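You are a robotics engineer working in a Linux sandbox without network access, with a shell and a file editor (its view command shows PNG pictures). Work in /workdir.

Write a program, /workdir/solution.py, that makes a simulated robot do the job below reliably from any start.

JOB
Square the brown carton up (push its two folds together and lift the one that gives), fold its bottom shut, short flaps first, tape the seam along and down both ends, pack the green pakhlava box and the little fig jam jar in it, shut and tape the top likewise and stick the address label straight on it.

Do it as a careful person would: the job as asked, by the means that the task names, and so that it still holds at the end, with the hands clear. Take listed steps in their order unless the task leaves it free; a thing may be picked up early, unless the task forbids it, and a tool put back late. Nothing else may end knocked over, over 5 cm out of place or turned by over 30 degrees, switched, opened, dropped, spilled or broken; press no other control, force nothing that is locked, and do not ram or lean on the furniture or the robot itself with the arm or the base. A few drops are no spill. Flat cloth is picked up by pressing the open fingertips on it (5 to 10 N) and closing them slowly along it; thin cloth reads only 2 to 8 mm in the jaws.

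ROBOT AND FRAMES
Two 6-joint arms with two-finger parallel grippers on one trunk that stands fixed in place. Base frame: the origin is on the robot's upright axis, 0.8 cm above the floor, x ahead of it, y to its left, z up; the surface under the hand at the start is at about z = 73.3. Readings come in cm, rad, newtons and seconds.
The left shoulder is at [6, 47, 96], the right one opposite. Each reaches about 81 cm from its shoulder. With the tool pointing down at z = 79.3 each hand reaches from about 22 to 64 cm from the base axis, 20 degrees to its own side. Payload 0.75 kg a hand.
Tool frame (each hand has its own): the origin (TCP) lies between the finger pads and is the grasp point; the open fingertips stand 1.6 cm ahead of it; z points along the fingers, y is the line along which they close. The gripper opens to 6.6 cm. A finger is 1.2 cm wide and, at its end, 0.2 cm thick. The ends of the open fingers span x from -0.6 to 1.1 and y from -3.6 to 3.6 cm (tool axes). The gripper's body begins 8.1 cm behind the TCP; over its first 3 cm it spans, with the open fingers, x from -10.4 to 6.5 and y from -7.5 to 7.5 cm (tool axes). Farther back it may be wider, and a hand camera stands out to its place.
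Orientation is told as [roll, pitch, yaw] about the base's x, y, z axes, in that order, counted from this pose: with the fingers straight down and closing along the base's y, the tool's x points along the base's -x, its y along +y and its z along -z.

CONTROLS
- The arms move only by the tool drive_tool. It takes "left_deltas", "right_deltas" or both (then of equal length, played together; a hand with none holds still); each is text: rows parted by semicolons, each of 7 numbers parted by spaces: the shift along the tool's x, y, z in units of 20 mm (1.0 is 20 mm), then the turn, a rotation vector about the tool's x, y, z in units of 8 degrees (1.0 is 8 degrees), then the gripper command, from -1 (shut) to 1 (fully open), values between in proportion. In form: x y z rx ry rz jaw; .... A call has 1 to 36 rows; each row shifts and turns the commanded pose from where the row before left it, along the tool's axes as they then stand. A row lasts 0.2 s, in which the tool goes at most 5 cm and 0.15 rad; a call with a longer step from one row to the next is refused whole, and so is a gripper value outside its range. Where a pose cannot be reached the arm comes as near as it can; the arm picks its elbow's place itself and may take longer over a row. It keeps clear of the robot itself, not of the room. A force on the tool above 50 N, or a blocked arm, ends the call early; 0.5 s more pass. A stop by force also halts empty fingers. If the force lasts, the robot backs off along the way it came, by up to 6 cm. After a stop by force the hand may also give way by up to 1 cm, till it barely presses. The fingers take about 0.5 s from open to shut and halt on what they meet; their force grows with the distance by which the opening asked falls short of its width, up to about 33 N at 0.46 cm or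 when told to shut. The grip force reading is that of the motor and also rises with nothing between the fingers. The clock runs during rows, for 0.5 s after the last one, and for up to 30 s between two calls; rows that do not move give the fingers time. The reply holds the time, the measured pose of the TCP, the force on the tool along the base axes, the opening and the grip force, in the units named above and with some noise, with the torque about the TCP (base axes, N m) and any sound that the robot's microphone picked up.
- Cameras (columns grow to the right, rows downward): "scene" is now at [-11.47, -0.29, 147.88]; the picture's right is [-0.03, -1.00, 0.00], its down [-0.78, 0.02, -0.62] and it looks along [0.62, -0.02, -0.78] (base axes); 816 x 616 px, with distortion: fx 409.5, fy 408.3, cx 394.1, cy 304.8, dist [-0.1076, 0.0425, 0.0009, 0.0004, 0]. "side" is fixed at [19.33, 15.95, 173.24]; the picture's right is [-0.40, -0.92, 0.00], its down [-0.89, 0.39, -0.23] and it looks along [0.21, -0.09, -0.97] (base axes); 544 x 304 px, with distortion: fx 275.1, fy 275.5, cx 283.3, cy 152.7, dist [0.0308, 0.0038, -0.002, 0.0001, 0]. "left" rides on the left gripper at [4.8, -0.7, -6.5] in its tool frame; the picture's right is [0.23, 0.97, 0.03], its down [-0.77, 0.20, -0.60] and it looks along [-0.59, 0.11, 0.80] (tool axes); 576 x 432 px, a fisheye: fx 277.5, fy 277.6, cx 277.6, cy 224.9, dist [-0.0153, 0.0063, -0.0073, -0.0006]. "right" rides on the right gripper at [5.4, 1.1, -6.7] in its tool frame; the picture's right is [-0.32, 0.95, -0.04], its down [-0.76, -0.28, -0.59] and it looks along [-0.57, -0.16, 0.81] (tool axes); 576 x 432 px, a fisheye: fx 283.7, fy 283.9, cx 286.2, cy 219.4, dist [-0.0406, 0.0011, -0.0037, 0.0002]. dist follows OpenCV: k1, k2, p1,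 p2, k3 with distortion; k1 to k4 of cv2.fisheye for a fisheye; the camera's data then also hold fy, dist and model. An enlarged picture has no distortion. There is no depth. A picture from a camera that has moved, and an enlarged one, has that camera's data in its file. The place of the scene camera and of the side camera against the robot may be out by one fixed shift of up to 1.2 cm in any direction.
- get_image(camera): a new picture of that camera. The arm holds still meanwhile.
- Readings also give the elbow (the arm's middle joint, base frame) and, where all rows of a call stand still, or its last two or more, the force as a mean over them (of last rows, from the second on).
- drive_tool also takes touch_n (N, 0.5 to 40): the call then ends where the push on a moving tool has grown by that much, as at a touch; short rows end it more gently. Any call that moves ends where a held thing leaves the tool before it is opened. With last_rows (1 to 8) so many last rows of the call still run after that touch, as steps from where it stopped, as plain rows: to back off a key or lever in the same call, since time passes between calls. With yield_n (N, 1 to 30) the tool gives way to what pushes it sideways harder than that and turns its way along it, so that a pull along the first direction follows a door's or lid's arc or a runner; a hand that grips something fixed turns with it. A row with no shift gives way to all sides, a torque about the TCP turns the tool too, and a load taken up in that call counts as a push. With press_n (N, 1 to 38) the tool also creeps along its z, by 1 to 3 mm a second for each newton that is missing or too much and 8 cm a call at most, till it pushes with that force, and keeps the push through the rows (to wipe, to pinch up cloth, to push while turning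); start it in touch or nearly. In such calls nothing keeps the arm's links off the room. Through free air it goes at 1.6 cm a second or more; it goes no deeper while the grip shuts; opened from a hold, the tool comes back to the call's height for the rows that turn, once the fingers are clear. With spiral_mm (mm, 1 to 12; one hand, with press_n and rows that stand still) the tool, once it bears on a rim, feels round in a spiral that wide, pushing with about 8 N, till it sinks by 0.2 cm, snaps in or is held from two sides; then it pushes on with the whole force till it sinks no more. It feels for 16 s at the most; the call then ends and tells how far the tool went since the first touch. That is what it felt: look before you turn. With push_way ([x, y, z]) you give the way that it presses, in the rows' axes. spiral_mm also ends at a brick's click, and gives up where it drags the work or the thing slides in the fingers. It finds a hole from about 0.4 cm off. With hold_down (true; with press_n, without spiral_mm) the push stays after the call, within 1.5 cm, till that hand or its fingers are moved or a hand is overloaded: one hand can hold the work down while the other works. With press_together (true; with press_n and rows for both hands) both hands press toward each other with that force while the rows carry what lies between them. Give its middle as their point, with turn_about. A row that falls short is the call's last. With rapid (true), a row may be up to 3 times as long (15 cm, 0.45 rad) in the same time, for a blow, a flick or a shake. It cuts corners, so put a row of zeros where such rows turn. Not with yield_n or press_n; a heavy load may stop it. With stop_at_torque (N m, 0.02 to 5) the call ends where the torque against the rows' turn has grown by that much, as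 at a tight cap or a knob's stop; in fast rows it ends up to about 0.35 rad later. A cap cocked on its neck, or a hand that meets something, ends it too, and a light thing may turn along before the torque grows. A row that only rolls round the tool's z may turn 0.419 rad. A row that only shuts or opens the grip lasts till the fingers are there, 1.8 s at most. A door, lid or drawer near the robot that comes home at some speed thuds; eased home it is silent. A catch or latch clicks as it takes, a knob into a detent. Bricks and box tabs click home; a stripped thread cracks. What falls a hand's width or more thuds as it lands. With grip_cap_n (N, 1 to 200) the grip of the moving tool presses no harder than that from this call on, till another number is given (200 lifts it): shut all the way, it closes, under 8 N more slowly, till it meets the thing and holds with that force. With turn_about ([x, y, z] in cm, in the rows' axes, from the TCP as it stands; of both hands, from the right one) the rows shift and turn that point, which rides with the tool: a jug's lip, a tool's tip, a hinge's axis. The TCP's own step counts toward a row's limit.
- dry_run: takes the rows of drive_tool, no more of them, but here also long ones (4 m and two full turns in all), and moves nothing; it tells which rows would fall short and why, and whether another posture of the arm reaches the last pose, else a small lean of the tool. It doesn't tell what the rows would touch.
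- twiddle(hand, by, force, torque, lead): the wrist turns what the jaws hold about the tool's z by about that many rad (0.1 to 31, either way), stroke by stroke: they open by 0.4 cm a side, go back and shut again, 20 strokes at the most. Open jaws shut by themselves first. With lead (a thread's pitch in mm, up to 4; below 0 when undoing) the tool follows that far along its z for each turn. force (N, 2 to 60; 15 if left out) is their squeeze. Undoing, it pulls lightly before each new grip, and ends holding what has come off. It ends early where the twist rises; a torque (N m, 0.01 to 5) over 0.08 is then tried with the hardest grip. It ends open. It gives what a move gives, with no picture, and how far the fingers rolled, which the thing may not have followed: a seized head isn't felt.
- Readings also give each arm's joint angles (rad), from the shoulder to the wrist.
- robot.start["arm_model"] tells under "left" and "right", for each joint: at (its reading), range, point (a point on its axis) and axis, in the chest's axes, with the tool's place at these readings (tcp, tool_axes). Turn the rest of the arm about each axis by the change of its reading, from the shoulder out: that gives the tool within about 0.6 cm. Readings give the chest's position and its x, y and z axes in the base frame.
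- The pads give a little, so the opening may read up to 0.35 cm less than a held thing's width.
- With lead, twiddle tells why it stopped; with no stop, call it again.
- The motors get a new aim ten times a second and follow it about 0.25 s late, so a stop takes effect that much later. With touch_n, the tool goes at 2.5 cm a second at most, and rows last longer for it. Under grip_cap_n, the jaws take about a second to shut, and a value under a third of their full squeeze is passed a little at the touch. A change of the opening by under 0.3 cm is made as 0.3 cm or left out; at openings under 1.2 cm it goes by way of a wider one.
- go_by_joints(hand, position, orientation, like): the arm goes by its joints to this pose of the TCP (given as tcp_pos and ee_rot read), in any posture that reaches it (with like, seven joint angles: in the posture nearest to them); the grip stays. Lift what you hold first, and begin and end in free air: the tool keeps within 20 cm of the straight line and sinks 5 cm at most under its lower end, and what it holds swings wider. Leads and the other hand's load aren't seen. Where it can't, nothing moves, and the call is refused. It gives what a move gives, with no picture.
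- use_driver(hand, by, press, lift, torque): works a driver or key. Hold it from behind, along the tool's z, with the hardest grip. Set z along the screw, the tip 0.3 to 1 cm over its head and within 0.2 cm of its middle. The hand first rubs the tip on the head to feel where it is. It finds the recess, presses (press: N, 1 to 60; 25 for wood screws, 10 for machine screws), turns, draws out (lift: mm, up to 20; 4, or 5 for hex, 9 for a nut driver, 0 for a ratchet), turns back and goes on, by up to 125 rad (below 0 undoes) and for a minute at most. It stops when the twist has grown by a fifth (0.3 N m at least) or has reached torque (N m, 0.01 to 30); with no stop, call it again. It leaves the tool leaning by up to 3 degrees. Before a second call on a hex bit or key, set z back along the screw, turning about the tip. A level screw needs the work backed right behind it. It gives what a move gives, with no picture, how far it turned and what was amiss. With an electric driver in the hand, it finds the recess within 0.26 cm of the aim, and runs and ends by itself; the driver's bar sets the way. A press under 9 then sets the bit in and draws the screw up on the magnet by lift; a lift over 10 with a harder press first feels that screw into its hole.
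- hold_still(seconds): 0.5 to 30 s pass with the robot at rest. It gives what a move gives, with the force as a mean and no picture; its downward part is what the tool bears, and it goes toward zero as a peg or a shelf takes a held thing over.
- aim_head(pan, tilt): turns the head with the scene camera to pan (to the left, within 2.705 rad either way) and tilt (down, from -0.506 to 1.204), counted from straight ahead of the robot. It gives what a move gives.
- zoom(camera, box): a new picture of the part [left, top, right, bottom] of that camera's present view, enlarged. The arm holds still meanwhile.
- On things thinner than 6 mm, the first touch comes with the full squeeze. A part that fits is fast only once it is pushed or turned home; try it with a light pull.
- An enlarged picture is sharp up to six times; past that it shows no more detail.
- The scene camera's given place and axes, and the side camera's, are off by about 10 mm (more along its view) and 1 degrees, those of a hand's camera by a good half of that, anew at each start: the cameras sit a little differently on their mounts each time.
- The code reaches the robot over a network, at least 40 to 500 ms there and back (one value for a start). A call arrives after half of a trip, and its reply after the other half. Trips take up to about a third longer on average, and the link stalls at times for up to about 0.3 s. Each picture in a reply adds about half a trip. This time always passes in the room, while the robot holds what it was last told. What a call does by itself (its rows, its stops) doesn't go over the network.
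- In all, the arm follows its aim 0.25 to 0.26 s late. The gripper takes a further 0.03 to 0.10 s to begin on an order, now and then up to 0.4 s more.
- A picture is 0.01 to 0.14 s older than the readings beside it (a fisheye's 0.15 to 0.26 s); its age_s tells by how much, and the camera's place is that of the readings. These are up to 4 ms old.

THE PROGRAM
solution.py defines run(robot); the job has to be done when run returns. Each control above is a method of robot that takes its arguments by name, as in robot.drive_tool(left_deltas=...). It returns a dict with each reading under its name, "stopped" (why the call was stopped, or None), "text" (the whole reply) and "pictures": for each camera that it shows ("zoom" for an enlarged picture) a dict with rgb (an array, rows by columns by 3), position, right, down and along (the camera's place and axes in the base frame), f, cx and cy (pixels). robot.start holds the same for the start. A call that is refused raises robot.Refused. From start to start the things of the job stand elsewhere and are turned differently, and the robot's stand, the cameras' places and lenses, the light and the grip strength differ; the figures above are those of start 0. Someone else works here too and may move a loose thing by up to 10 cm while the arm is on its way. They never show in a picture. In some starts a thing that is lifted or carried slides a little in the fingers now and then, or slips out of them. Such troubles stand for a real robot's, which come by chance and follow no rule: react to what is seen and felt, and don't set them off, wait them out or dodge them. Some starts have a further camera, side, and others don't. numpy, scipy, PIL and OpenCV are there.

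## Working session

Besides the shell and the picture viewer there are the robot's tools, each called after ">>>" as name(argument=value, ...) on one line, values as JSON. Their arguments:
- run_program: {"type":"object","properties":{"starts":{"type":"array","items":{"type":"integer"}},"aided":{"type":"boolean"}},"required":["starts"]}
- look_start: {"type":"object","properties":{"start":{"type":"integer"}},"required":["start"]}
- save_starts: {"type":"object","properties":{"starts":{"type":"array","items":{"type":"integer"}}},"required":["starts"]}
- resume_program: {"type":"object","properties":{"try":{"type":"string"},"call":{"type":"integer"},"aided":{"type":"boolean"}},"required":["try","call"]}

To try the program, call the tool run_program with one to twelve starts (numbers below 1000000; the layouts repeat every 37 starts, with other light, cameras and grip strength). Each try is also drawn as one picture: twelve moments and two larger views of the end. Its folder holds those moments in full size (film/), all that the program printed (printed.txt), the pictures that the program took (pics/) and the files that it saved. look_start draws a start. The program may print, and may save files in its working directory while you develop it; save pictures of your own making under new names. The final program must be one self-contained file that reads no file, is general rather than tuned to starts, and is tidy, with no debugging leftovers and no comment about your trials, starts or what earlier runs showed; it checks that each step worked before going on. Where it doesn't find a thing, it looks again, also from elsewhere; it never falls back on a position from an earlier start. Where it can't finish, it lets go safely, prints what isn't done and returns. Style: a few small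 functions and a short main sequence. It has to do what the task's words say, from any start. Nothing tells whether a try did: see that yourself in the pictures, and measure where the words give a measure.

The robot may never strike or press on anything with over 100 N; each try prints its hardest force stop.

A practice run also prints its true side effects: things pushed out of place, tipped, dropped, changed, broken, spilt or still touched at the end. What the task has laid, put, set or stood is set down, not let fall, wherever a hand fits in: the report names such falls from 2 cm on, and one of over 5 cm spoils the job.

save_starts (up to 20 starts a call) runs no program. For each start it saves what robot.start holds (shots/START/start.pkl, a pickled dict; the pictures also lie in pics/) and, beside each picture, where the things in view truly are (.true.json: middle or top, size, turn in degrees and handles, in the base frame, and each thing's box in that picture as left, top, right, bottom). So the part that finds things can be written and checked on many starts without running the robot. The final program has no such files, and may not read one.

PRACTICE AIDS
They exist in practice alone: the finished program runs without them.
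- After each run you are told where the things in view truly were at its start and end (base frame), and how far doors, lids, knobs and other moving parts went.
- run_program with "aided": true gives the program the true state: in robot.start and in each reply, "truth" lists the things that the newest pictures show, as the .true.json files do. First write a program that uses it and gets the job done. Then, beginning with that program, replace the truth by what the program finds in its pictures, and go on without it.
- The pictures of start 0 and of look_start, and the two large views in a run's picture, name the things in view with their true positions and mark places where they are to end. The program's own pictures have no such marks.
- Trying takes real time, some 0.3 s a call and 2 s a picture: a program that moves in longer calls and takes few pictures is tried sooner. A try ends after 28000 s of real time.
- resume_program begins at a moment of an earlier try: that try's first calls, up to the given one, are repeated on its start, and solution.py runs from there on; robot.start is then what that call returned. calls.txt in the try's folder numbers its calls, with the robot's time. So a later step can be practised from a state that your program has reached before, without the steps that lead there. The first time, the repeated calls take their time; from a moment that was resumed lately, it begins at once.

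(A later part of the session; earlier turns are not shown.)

```bash
cd /workdir && ls && wc -l src/*.py
```

```text
bot.sh
build.py
dev
drift.py
ed.py
fk.sh
last.sh
lg.sh
m.png
m2.png
mont.py
pics
runs
shots
sm.sh
solution.py
src
src_069
src_072
start0
tl.sh
  174 src/a_geometry.py
  240 src/b_arms.py
   73 src/c_things.py
   89 src/d_vision.py
  504 src/e_steps.py
  124 src/z_dev.py
 1204 total
```

```bash
cd /workdir && cat src/a_geometry.py src/b_arms.py
```

```text
"""Erects, packs, tapes and labels a carton with two arms.

Lengths are in cm, angles in degrees, forces in newtons; poses are 4 x 4 matrices, alone or stacked.
A hand's pose is that of the point between its fingertips. A carton's frame has x along its
length, from the left hand's end to the right hand's, y away from the robot and z up.
"""
import re
from collections import namedtuple
from contextlib import suppress

import cv2
import numpy as np
from numpy.linalg import inv, norm
from scipy.optimize import least_squares, lsq_linear
from scipy.spatial.transform import Rotation


class Trouble(Exception):
    """A step did not come out as it should."""


class OutOfReach(Trouble):
    """An arm could not take a pose."""


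# ------------------------------------------------------------------ geometry

X, Y, Z = range(3)


def sin(angle):
    return np.sin(np.radians(angle))


def cos(angle):
    return np.cos(np.radians(angle))


def atan(y, x):
    return np.degrees(np.arctan2(y, x))


def wrap(angle, period=360):
    return (angle + period / 2) % period - period / 2


def shift(x=0.0, y=0.0, z=0.0):
    offset = np.stack(np.broadcast_arrays(x, y, z), -1)
    frame = np.tile(np.eye(4), offset.shape[:-1] + (1, 1))
    frame[..., :3, 3] = offset
    return frame


def spin(axis, angle):
    frame, i, j = np.tile(np.eye(4), np.shape(angle) + (1, 1)), (axis + 1) % 3, (axis + 2) % 3
    frame[..., i, i] = frame[..., j, j] = cos(angle)
    frame[..., j, i], frame[..., i, j] = sin(angle), -sin(angle)
    return frame


def spot(x, y, z, yaw):
    return shift(x, y, z) @ spin(Z, yaw)


def aim(x, y, z, bearing, dip, roll=0):
    """A hand at (x, y, z) that points along the bearing and down by dip, its camera underneath."""
    return spot(x, y, z, bearing) @ spin(Y, 90 + np.asarray(dip)) @ spin(Z, roll)


def place(frame):
    return frame[..., :3, 3]


def yaw_of(frame):
    return atan(frame[..., 1, 0], frame[..., 0, 0])


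def carried(frame, points):
    return np.asarray(points, float) @ np.swapaxes(frame[..., :3, :3], -1, -2) + frame[..., None, :3, 3]


def difference(goal, frame):
    """Shift and rotation vector, in base axes, that take frame to goal."""
    turn = Rotation.from_matrix(goal[..., :3, :3] @ np.swapaxes(frame[..., :3, :3], -1, -2))
    return np.concatenate([place(goal) - place(frame), turn.as_rotvec(degrees=True)], -1)


def moved(frame, step):
    result = shift(*step[:3]) @ frame
    result[:3, :3] = Rotation.from_rotvec(step[3:], degrees=True).as_matrix() @ frame[:3, :3]
    return result


def grid(*axes):
    return [values.ravel() for values in np.meshgrid(*axes)]


Block = namedtuple("Block", "frame size")  # stands on its frame's origin


def clearance(balls, blocks):
    """The least gap between balls (x, y, z, radius) and blocks."""
    least = np.full(balls.shape[:-2], np.inf)
    for frame, size in blocks:
        beyond = abs(carried(inv(frame @ shift(z=size[2] / 2)), balls[..., :3])) - np.divide(size, 2)
        gaps = norm(np.maximum(beyond, 0), axis=-1) + np.minimum(beyond.max(-1), 0) - balls[..., 3]
        least = np.minimum(least, gaps.min(-1))
    return least


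def balls_at(frame, balls):
    centres = carried(frame, balls[:, :3])
    return np.concatenate([centres, np.broadcast_to(balls[:, 3:], centres.shape[:-1] + (1,))], -1)


# ------------------------------------------------------------------ the arms' build

HANDS = LEFT, RIGHT = "left", "right"
SHOULDER = {LEFT: shift(6, 47, 96), RIGHT: shift(6, -47, 96)}
JOINT_SIGNS = {LEFT: np.array([-1, 1, 1, -1, 1, -1]), RIGHT: np.ones(6)}
LOWEST, HIGHEST = np.array([[-165, -95, 40, -166, -97, -166], [165, 62, 168, 166, 118, 166]])
STRIDE = 8  # the most that a joint turns in one row
UPPER_ARM, ELBOW_OFFSET, FOREARM = 30, 5.955, 30
WRIST_TO_TIPS, TIPS_TO_TCP = shift(0.35, 0, 21.52), shift(-0.35, 0, -1.55)
STIFFNESS = np.radians([70, 265, 227, 78, 45, 10.4])  # N m for each degree
SAG = np.array([0, 0.15, 0.155, 0.57, 0.29, 0])  # degrees for each N m of weight
FRICTION = np.array([0.115, 0.17, 0.17, 0.115, 0.23, 0.14])
LOAD_FRICTION = np.array([0, 0.08, 0.08, 0.23, 0, 0])
PLATFORM = Block(shift(-12), (60, 140, 83.3))
BODY = [Block(shift(6, 47), (20, 20, 100)), Block(shift(6, -47), (20, 20, 100)), Block(shift(-18), (20, 30, 160))]
HAND_BALLS = np.array(
    [(x, y, -10, 1.3) for x in (-1.2, 0.6) for y in (-6.2, -3.7, -1.2, 1.2, 3.7, 6.2)]
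    + [(5, 0, -9.6, 1.1), (-8.5, 0, -13.6, 2.9), (-1.3, 0, -13, 2.9), (-0.3, 0, -17, 3), (-0.3, 0, -21.5, 3.4)])


def hand_balls(jaw):
    fingers = [(0, side * (jaw / 2 + 0.2 * radius), -depth, radius)
               for side in (-1, 1) for depth, radius in ((0.5, 0.5), (2, 1), (4, 1.7), (6.5, 2.4))]
    return np.vstack([fingers, HAND_BALLS])


def links(hand, joints):
    """The frames of the elbow, the wrist and the fingertips."""
    q = np.moveaxis(joints, -1, 0)
    elbow = SHOULDER[hand] @ spin(Z, q[0]) @ spin(Y, q[1]) @ shift(ELBOW_OFFSET, 0, UPPER_ARM)
    wrist = elbow @ spin(Y, q[2]) @ shift(z=FOREARM)
    return elbow, wrist, wrist @ spin(Z, q[3]) @ spin(Y, q[4]) @ spin(Z, q[5]) @ WRIST_TO_TIPS


def postures(hand, pose):
    """Both sets of joint angles for a pose, and the room that each has to spare, roughly in cm."""
    x, y, z = np.moveaxis(place(inv(SHOULDER[hand]) @ pose @ inv(WRIST_TO_TIPS)), -1, 0)
    upper, kink, span = np.hypot(UPPER_ARM, ELBOW_OFFSET), atan(ELBOW_OFFSET, UPPER_ARM), norm([x, y, z], axis=0)
    bend = np.degrees(np.arccos(np.clip((span ** 2 - upper ** 2 - FOREARM ** 2) / (2 * upper * FOREARM), -1, 1)))
    lean = atan(np.hypot(x, y), z) - atan(FOREARM * sin(bend), upper + FOREARM * cos(bend))
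    w = spin(Y, -lean - bend) @ spin(Z, -atan(y, x)) @ pose
    one = np.stack([atan(y, x), lean - kink, bend + kink, atan(w[..., 1, 2], w[..., 0, 2]),
                    atan(norm(w[..., :2, 2], axis=-1), w[..., 2, 2]), atan(w[..., 2, 1], -w[..., 2, 0])], -1)
    both = np.stack([one, wrap(one * [1, 1, 1, 1, -1, 1] + [0, 0, 0, 180, 0, 180])])
    room = np.minimum(both - LOWEST, HIGHEST - both)[..., [1, 3, 4, 5]].min(-1) / 2
    return both, np.minimum(room, np.minimum(59 - span, span - 16))


def jacobian(hand, joints, point=np.eye(4)):
    poses = links(hand, joints + 0.01 * np.eye(7, 6))[2] @ point
    return poses[6], difference(poses[:6], poses[6]).T / 0.01


def weight_torques(hand, joints, load):
    elbow, wrist, tips = (place(frame)[:, 2] for frame in links(hand, joints + 0.01 * np.eye(7, 6)))
    energy = 0.0981 * (0.7 * elbow + 0.92 * wrist + (0.28 + load) * tips)
    return (energy[:6] - energy[6]) / np.radians(0.01)


# ------------------------------------------------------------------ moving the arms

Way = namedtuple("Way", "poses jaw push", defaults=(None, 0))  # jaw: opening; push: force in base axes
Load = namedtuple("Load", "name thing grip mass balls nose", defaults=[np.eye(4)])  # grip, nose: in the thing's frame
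NO_LOAD = Load(None, None, np.eye(4), 0, np.empty((0, 4)))
ROW_TIME, ROWS_PER_CALL, WIDE_OPEN = 0.2, 36, 6.6


class Arm:
    """One arm: what it was last told, and how to tell it more."""

    def __init__(self, hand, reply):
        self.hand, self.load = hand, NO_LOAD
        self.zeros = np.zeros(6)  # what the joints' readings are out by
        self.read(reply)
        self.jaw = self.opening
        self.start_anew()

    def read(self, reply):
        self.measured = np.degrees(np.delete(reply[f"{self.hand}_joint angles"], 2)) * JOINT_SIGNS[self.hand] + self.zeros
        self.at, self.opening = links(self.hand, self.measured)[2], reply[f"{self.hand}_gripper_width"]

    @property
    def nose(self):
        """Where the hand, or what it holds, meets the work; in the hand's frame."""
        return inv(self.load.grip) @ self.load.nose

    def tcp(self, joints):
        """The pose that the robot reads at these joint angles."""
        return links(self.hand, joints - self.zeros)[2] @ TIPS_TO_TCP

    def start_anew(self):
        self.pose, self.joints, self.sent = self.at, self.measured, self.tcp(self.measured)
        self.push, self.trend, self.adrift = np.zeros(3), np.zeros(6), True

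    def balls(self, joints, jaw):
        elbow, wrist, tips = links(self.hand, joints)
        forearm = np.array([(0, 0, -depth, 4) for depth in range(5, 31, 5)])
        return np.concatenate([balls_at(tips, hand_balls(jaw)), balls_at(wrist, forearm),
                               balls_at(tips @ inv(self.load.grip), self.load.balls)], -2)

    def follow(self, pose, before):
        """Joint angles within a stride of those before. Where these can't give the pose, the hand leans about its nose."""
        lowest = LOWEST + np.array([0, 0, 20, 0, 0, 0]) * self.load.mass  # a loaded arm should not stretch
        weights, joints = np.array([1, 1, 1, 0.07, 0.07, 0.07]), np.clip(before, lowest, HIGHEST)
        bounds = np.clip([joints - STRIDE, joints + STRIDE], lowest, HIGHEST)
        for _ in range(3):
            now, slopes = jacobian(self.hand, joints, self.nose)
            terms = np.vstack([slopes * weights[:, None], 0.003 * np.eye(6)])
            wanted = np.concatenate([difference(pose @ self.nose, now) * weights, 0.003 * (before - joints)])
            joints = joints + lsq_linear(terms, wanted, bounds - joints, "bvls").x
        return joints

    def row(self, joints, jaw, push):
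        """The row that leads to these joint angles, allowing for sag, friction and the wanted push."""
        self.trend = np.clip(self.trend + (joints - self.joints) / 0.17, -1, 1)
        self.joints, self.jaw, self.push = joints, jaw, push
        self.pose, slopes = links(self.hand, joints)[2], jacobian(self.hand, joints, self.nose)[1]
        weight = weight_torques(self.hand, joints, self.load.mass)
        lead = weight * SAG + self.trend * (FRICTION + abs(weight) * LOAD_FRICTION)
        lead += np.degrees(push @ slopes[:3]) / 100 / STIFFNESS
        step = difference(inv(self.sent) @ self.tcp(joints + lead), np.eye(4))
        step = np.round(step / max(1, norm(step[:3]) / 4.9, norm(step[3:]) / 8.5), 3)
        self.sent = self.sent @ moved(np.eye(4), step)
        return " ".join(f"{value:.6f}" for value in (*step[:3] / 2, *step[3:] / 8, np.clip(2 * jaw / WIDE_OPEN - 1, -1, 1)))

    def posture_for(self, poses):
        """Joint angles for the first of the poses from which the others are followed best."""
        between = [moved(a, part * difference(b, a)) for a, b in zip(poses, poses[1:]) for part in np.arange(0, 1, 0.2)]
        both, room = postures(self.hand, np.array([*between, poses[-1]]))
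        turning = abs(np.diff(both, axis=1)).sum((1, 2)) + abs(both[:, 0] - self.joints).sum(1) / 2
        joints = both[np.argmin(turning + abs(both[:, 0, [3, 5]]).sum(1) - 400 * np.minimum(room, 0).mean(1)), 0]
        for _ in range(3):
            joints = self.follow(poses[0], joints)
        return joints

    def route(self, goal, jaw, blocks, other):
        """A path of joint angles to the goal, straight or by one waypoint, clear of blocks and the other arm."""
        spread = np.linspace(0, 1, 300)[:, None] ** 0.5 * [25, 25, 25, 50, 40, 50]
        vias = (self.joints + goal) / 2 + np.random.default_rng(0).normal(size=spread.shape) * spread
        best = None
        for batch in np.split(np.clip(vias, LOWEST, HIGHEST), [1, 60, 120, 180, 240]):
            paths = np.concatenate([np.linspace(self.joints, batch, 16)[:-1], np.linspace(batch, goal, 16)])
            balls = self.balls(paths, jaw)
            gaps = np.minimum(clearance(balls, blocks), gap_between(balls, other))
            gone, left = (norm(balls - balls[end], axis=-1).max(-1) for end in (0, -1))
            wanted = np.minimum(3, np.minimum(gaps[0] + gone / 8, gaps[-1] + left / 8) - 0.5)
            lack = np.maximum(wanted - gaps, 0).max(0)
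            costs = 300 * lack + norm(np.diff(balls, axis=0), axis=-1).max(-1).sum(0)
            pick = costs.argmin()
            if best is None or costs[pick] < best[0]:
                best = costs[pick], lack[pick], paths[:, pick]
            if best[1] < 0.1:
                break
        if best[1] > 2:
            raise Trouble(f"the {self.hand} arm finds no free way")
        return best[2]

    def paced(self, path):
        """The path at one set of joint angles for each row."""
        poses = links(self.hand, path)[2]
        steps = difference(poses[1:], poses[:-1])
        rows = np.max([abs(np.diff(path, axis=0)).max(1) / STRIDE, norm(steps[:, :3], axis=1) / 4,
                       norm(steps[:, 3:], axis=1) / 7.5], 0) * (1.4 if self.load.name else 1)
        clock = np.cumsum([0, *rows])
        ticks = np.linspace(0, clock[-1], int(clock[-1]) + 2)[1:]
        return np.column_stack([np.interp(ticks, clock, joint) for joint in path.T])


def gap_between(balls, others):
    a, b = balls[..., :, None, :], others[..., None, :, :]
    return (norm(a[..., :3] - b[..., :3], axis=-1) - a[..., 3] - b[..., 3]).min((-1, -2))


def padded(values, length):
    return [values[min(i, len(values) - 1)] for i in range(length)]


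class Arms(dict):
    """Both arms, by hand."""

    def __init__(self, robot):
        super().__init__({hand: Arm(hand, robot.start) for hand in HANDS})
        self.robot, self.heard = robot, ""

    def call(self, control, **arguments):
        reply = getattr(self.robot, control)(**arguments)
        self.heard += "".join(re.findall("heard:(.*)", reply["text"]))
        halted = reply["stopped"] or "out of reach" in reply["text"]
        for arm in self.values():
            arm.read(reply)
            if halted:
                arm.start_anew()
        if halted:
            raise Trouble(reply["stopped"]) if reply["stopped"] else OutOfReach("a pose was out of reach")

    def play(self, tracks, **options):
        length = max(map(len, tracks.values()))
        for first in range(0, length, ROWS_PER_CALL):
            rows = {f"{hand}_deltas": ";".join(self[hand].row(*state) for state in padded(track, length)[first:][:ROWS_PER_CALL])
                    for hand, track in tracks.items()}
            self.call("drive_tool", **rows, **options)

    def spaced(self, ways, speed):
        """For each row along the ways, each hand's pose, opening and push."""
        stops = {}
        for hand, way in ways.items():
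            arm, poses = self[hand], np.reshape(way.poses, (-1, 4, 4))
            jaws = np.broadcast_to(arm.jaw if way.jaw is None else way.jaw, len(poses))
            stops[hand] = [(arm.pose, arm.jaw, arm.push), *zip(poses, jaws, np.broadcast_to(way.push, (len(poses), 3)))]
        length = max(map(len, stops.values()))
        for i in range(length - 1):
            legs = {hand: padded(stops[hand], length)[i:i + 2] for hand in ways}
            steps = {hand: difference(end[0], begin[0]) for hand, (begin, end) in legs.items()}
            seconds = max(max(norm(step[:3]) / speed, norm(step[3:]) / min(5 * speed, 34)) for step in steps.values())
            for part in np.linspace(0, 1, int(seconds / ROW_TIME) + 2)[1:]:
                yield {hand: (moved(begin[0], part * steps[hand]), *(a + part * (b - a) for a, b in zip(begin[1:], end[1:])))
                       for hand, (begin, end) in legs.items()}

    def glide(self, ways, speed=8):
        """Moves the hands in step and in straight lines through the poses of their ways."""
        joints = {hand: self[hand].follow(self[hand].pose, self[hand].measured) for hand in ways}
        tracks = {hand: [] for hand in ways}
        for goals in self.spaced(ways, speed):
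            for _ in range(20):
                before = dict(joints)
                for hand, (pose, jaw, push) in goals.items():
                    joints[hand] = self[hand].follow(pose, before[hand])
                    tracks[hand].append((joints[hand], jaw, push))
                if all(abs(joints[hand] - before[hand]).max() < STRIDE - 0.01 for hand in ways):
                    break
            for hand in ways:
                if norm(place((links(hand, joints[hand])[2] - goals[hand][0]) @ self[hand].nose)) > 1:
                    raise OutOfReach(f"the work is out of the {hand} hand's reach")
        self.play(tracks)

    def move(self, hand, poses, jaw=None, push=0, speed=8):
        self.glide({hand: Way(poses, jaw, push)}, speed)

    def insist(self, ways):
        """Goes pose by pose against a resistance, each time aiming farther by what was missing."""
        leads = {hand: place(self[hand].pose - self[hand].at) for hand in ways}
        for i in range(max(len(way.poses) for way in ways.values())):
            goals = {hand: way.poses[min(i, len(way.poses) - 1)] for hand, way in ways.items()}
            self.glide({hand: Way(shift(*leads[hand]) @ goals[hand]) for hand in ways}, speed=5)
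            for hand in ways:
                lead = leads[hand] + place(goals[hand] - self[hand].at)
                leads[hand] = lead / max(1, norm(lead) / 4)

    def travel(self, ways, blocks):
        """Takes the hands through free air to the first poses of their ways."""
        standing = {hand: arm.balls(arm.joints, arm.jaw) for hand, arm in self.items()}
        tracks = {}
        for hand, way in ways.items():
            arm, other = self[hand], RIGHT if hand == LEFT else LEFT
            jaw = arm.jaw if way.jaw is None else way.jaw
            goal = arm.posture_for(np.reshape(way.poses, (-1, 4, 4)))
            path = arm.paced(arm.route(goal, max(jaw, arm.jaw), blocks, standing[other]))
            tracks[hand] = [(joints, width, np.zeros(3)) for joints, width in zip(path, np.linspace(arm.jaw, jaw, len(path) + 1)[1:])]
            standing[hand] = arm.balls(goal, jaw)
        length = max(map(len, tracks.values()))
        sweeps = [self[hand].balls(np.array([state[0] for state in padded(track, length)]), WIDE_OPEN) for hand, track in tracks.items()]
        together = len(sweeps) == 1 or gap_between(*sweeps).min() > 2
        for group in [tracks] if together else [dict([item]) for item in tracks.items()]:
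            self.sweep(group)
        for hand in ways:
            if self[hand].adrift or abs(self[hand].measured - self[hand].joints).max() > 60 or norm(place(self[hand].pose - self[hand].at)) > 1:
                self.settle(self[hand])

    def sweep(self, tracks):
        """Plays tracks through free air. Rows may fail where a wrist is straight; that place is passed by the joints."""
        try:
            self.play(tracks)
        except OutOfReach:
            hand, track = max(tracks.items(), key=lambda item: len(item[1]))
            reached = norm(difference(links(hand, np.array([state[0] for state in track]))[2], self[hand].at), axis=1).argmin()
            tracks = {hand: track[reached + 2:] or track[-1:] for hand, track in tracks.items()}
            for hand, track in tracks.items():
                self[hand].row(*track[0])
                self.settle(self[hand])
            self.play(tracks)

    def settle(self, arm):
        """In free air: gives the robot the arm's pose and posture outright, for the rows to count from."""
        arm.sent, arm.adrift = arm.tcp(arm.joints), False
        angles = Rotation.from_matrix((arm.sent @ spin(Y, 180))[:3, :3]).as_euler("xyz")
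        self.call("go_by_joints", hand=arm.hand, position=place(arm.sent).tolist(), orientation=angles.tolist(),
                  like=np.insert(np.radians(arm.joints) * JOINT_SIGNS[arm.hand], 2, 0).tolist())
        self.move(arm.hand, arm.pose)

    def grip(self, hand, jaw, force=200):
        """Opens or shuts the fingers and returns the opening that they come to."""
        arm = self[hand]
        self.play({hand: [(arm.joints, jaw, arm.push)] * 3}, grip_cap_n=force)
        return arm.opening

    def wait(self, seconds):
        self.call("hold_still", seconds=seconds)
```

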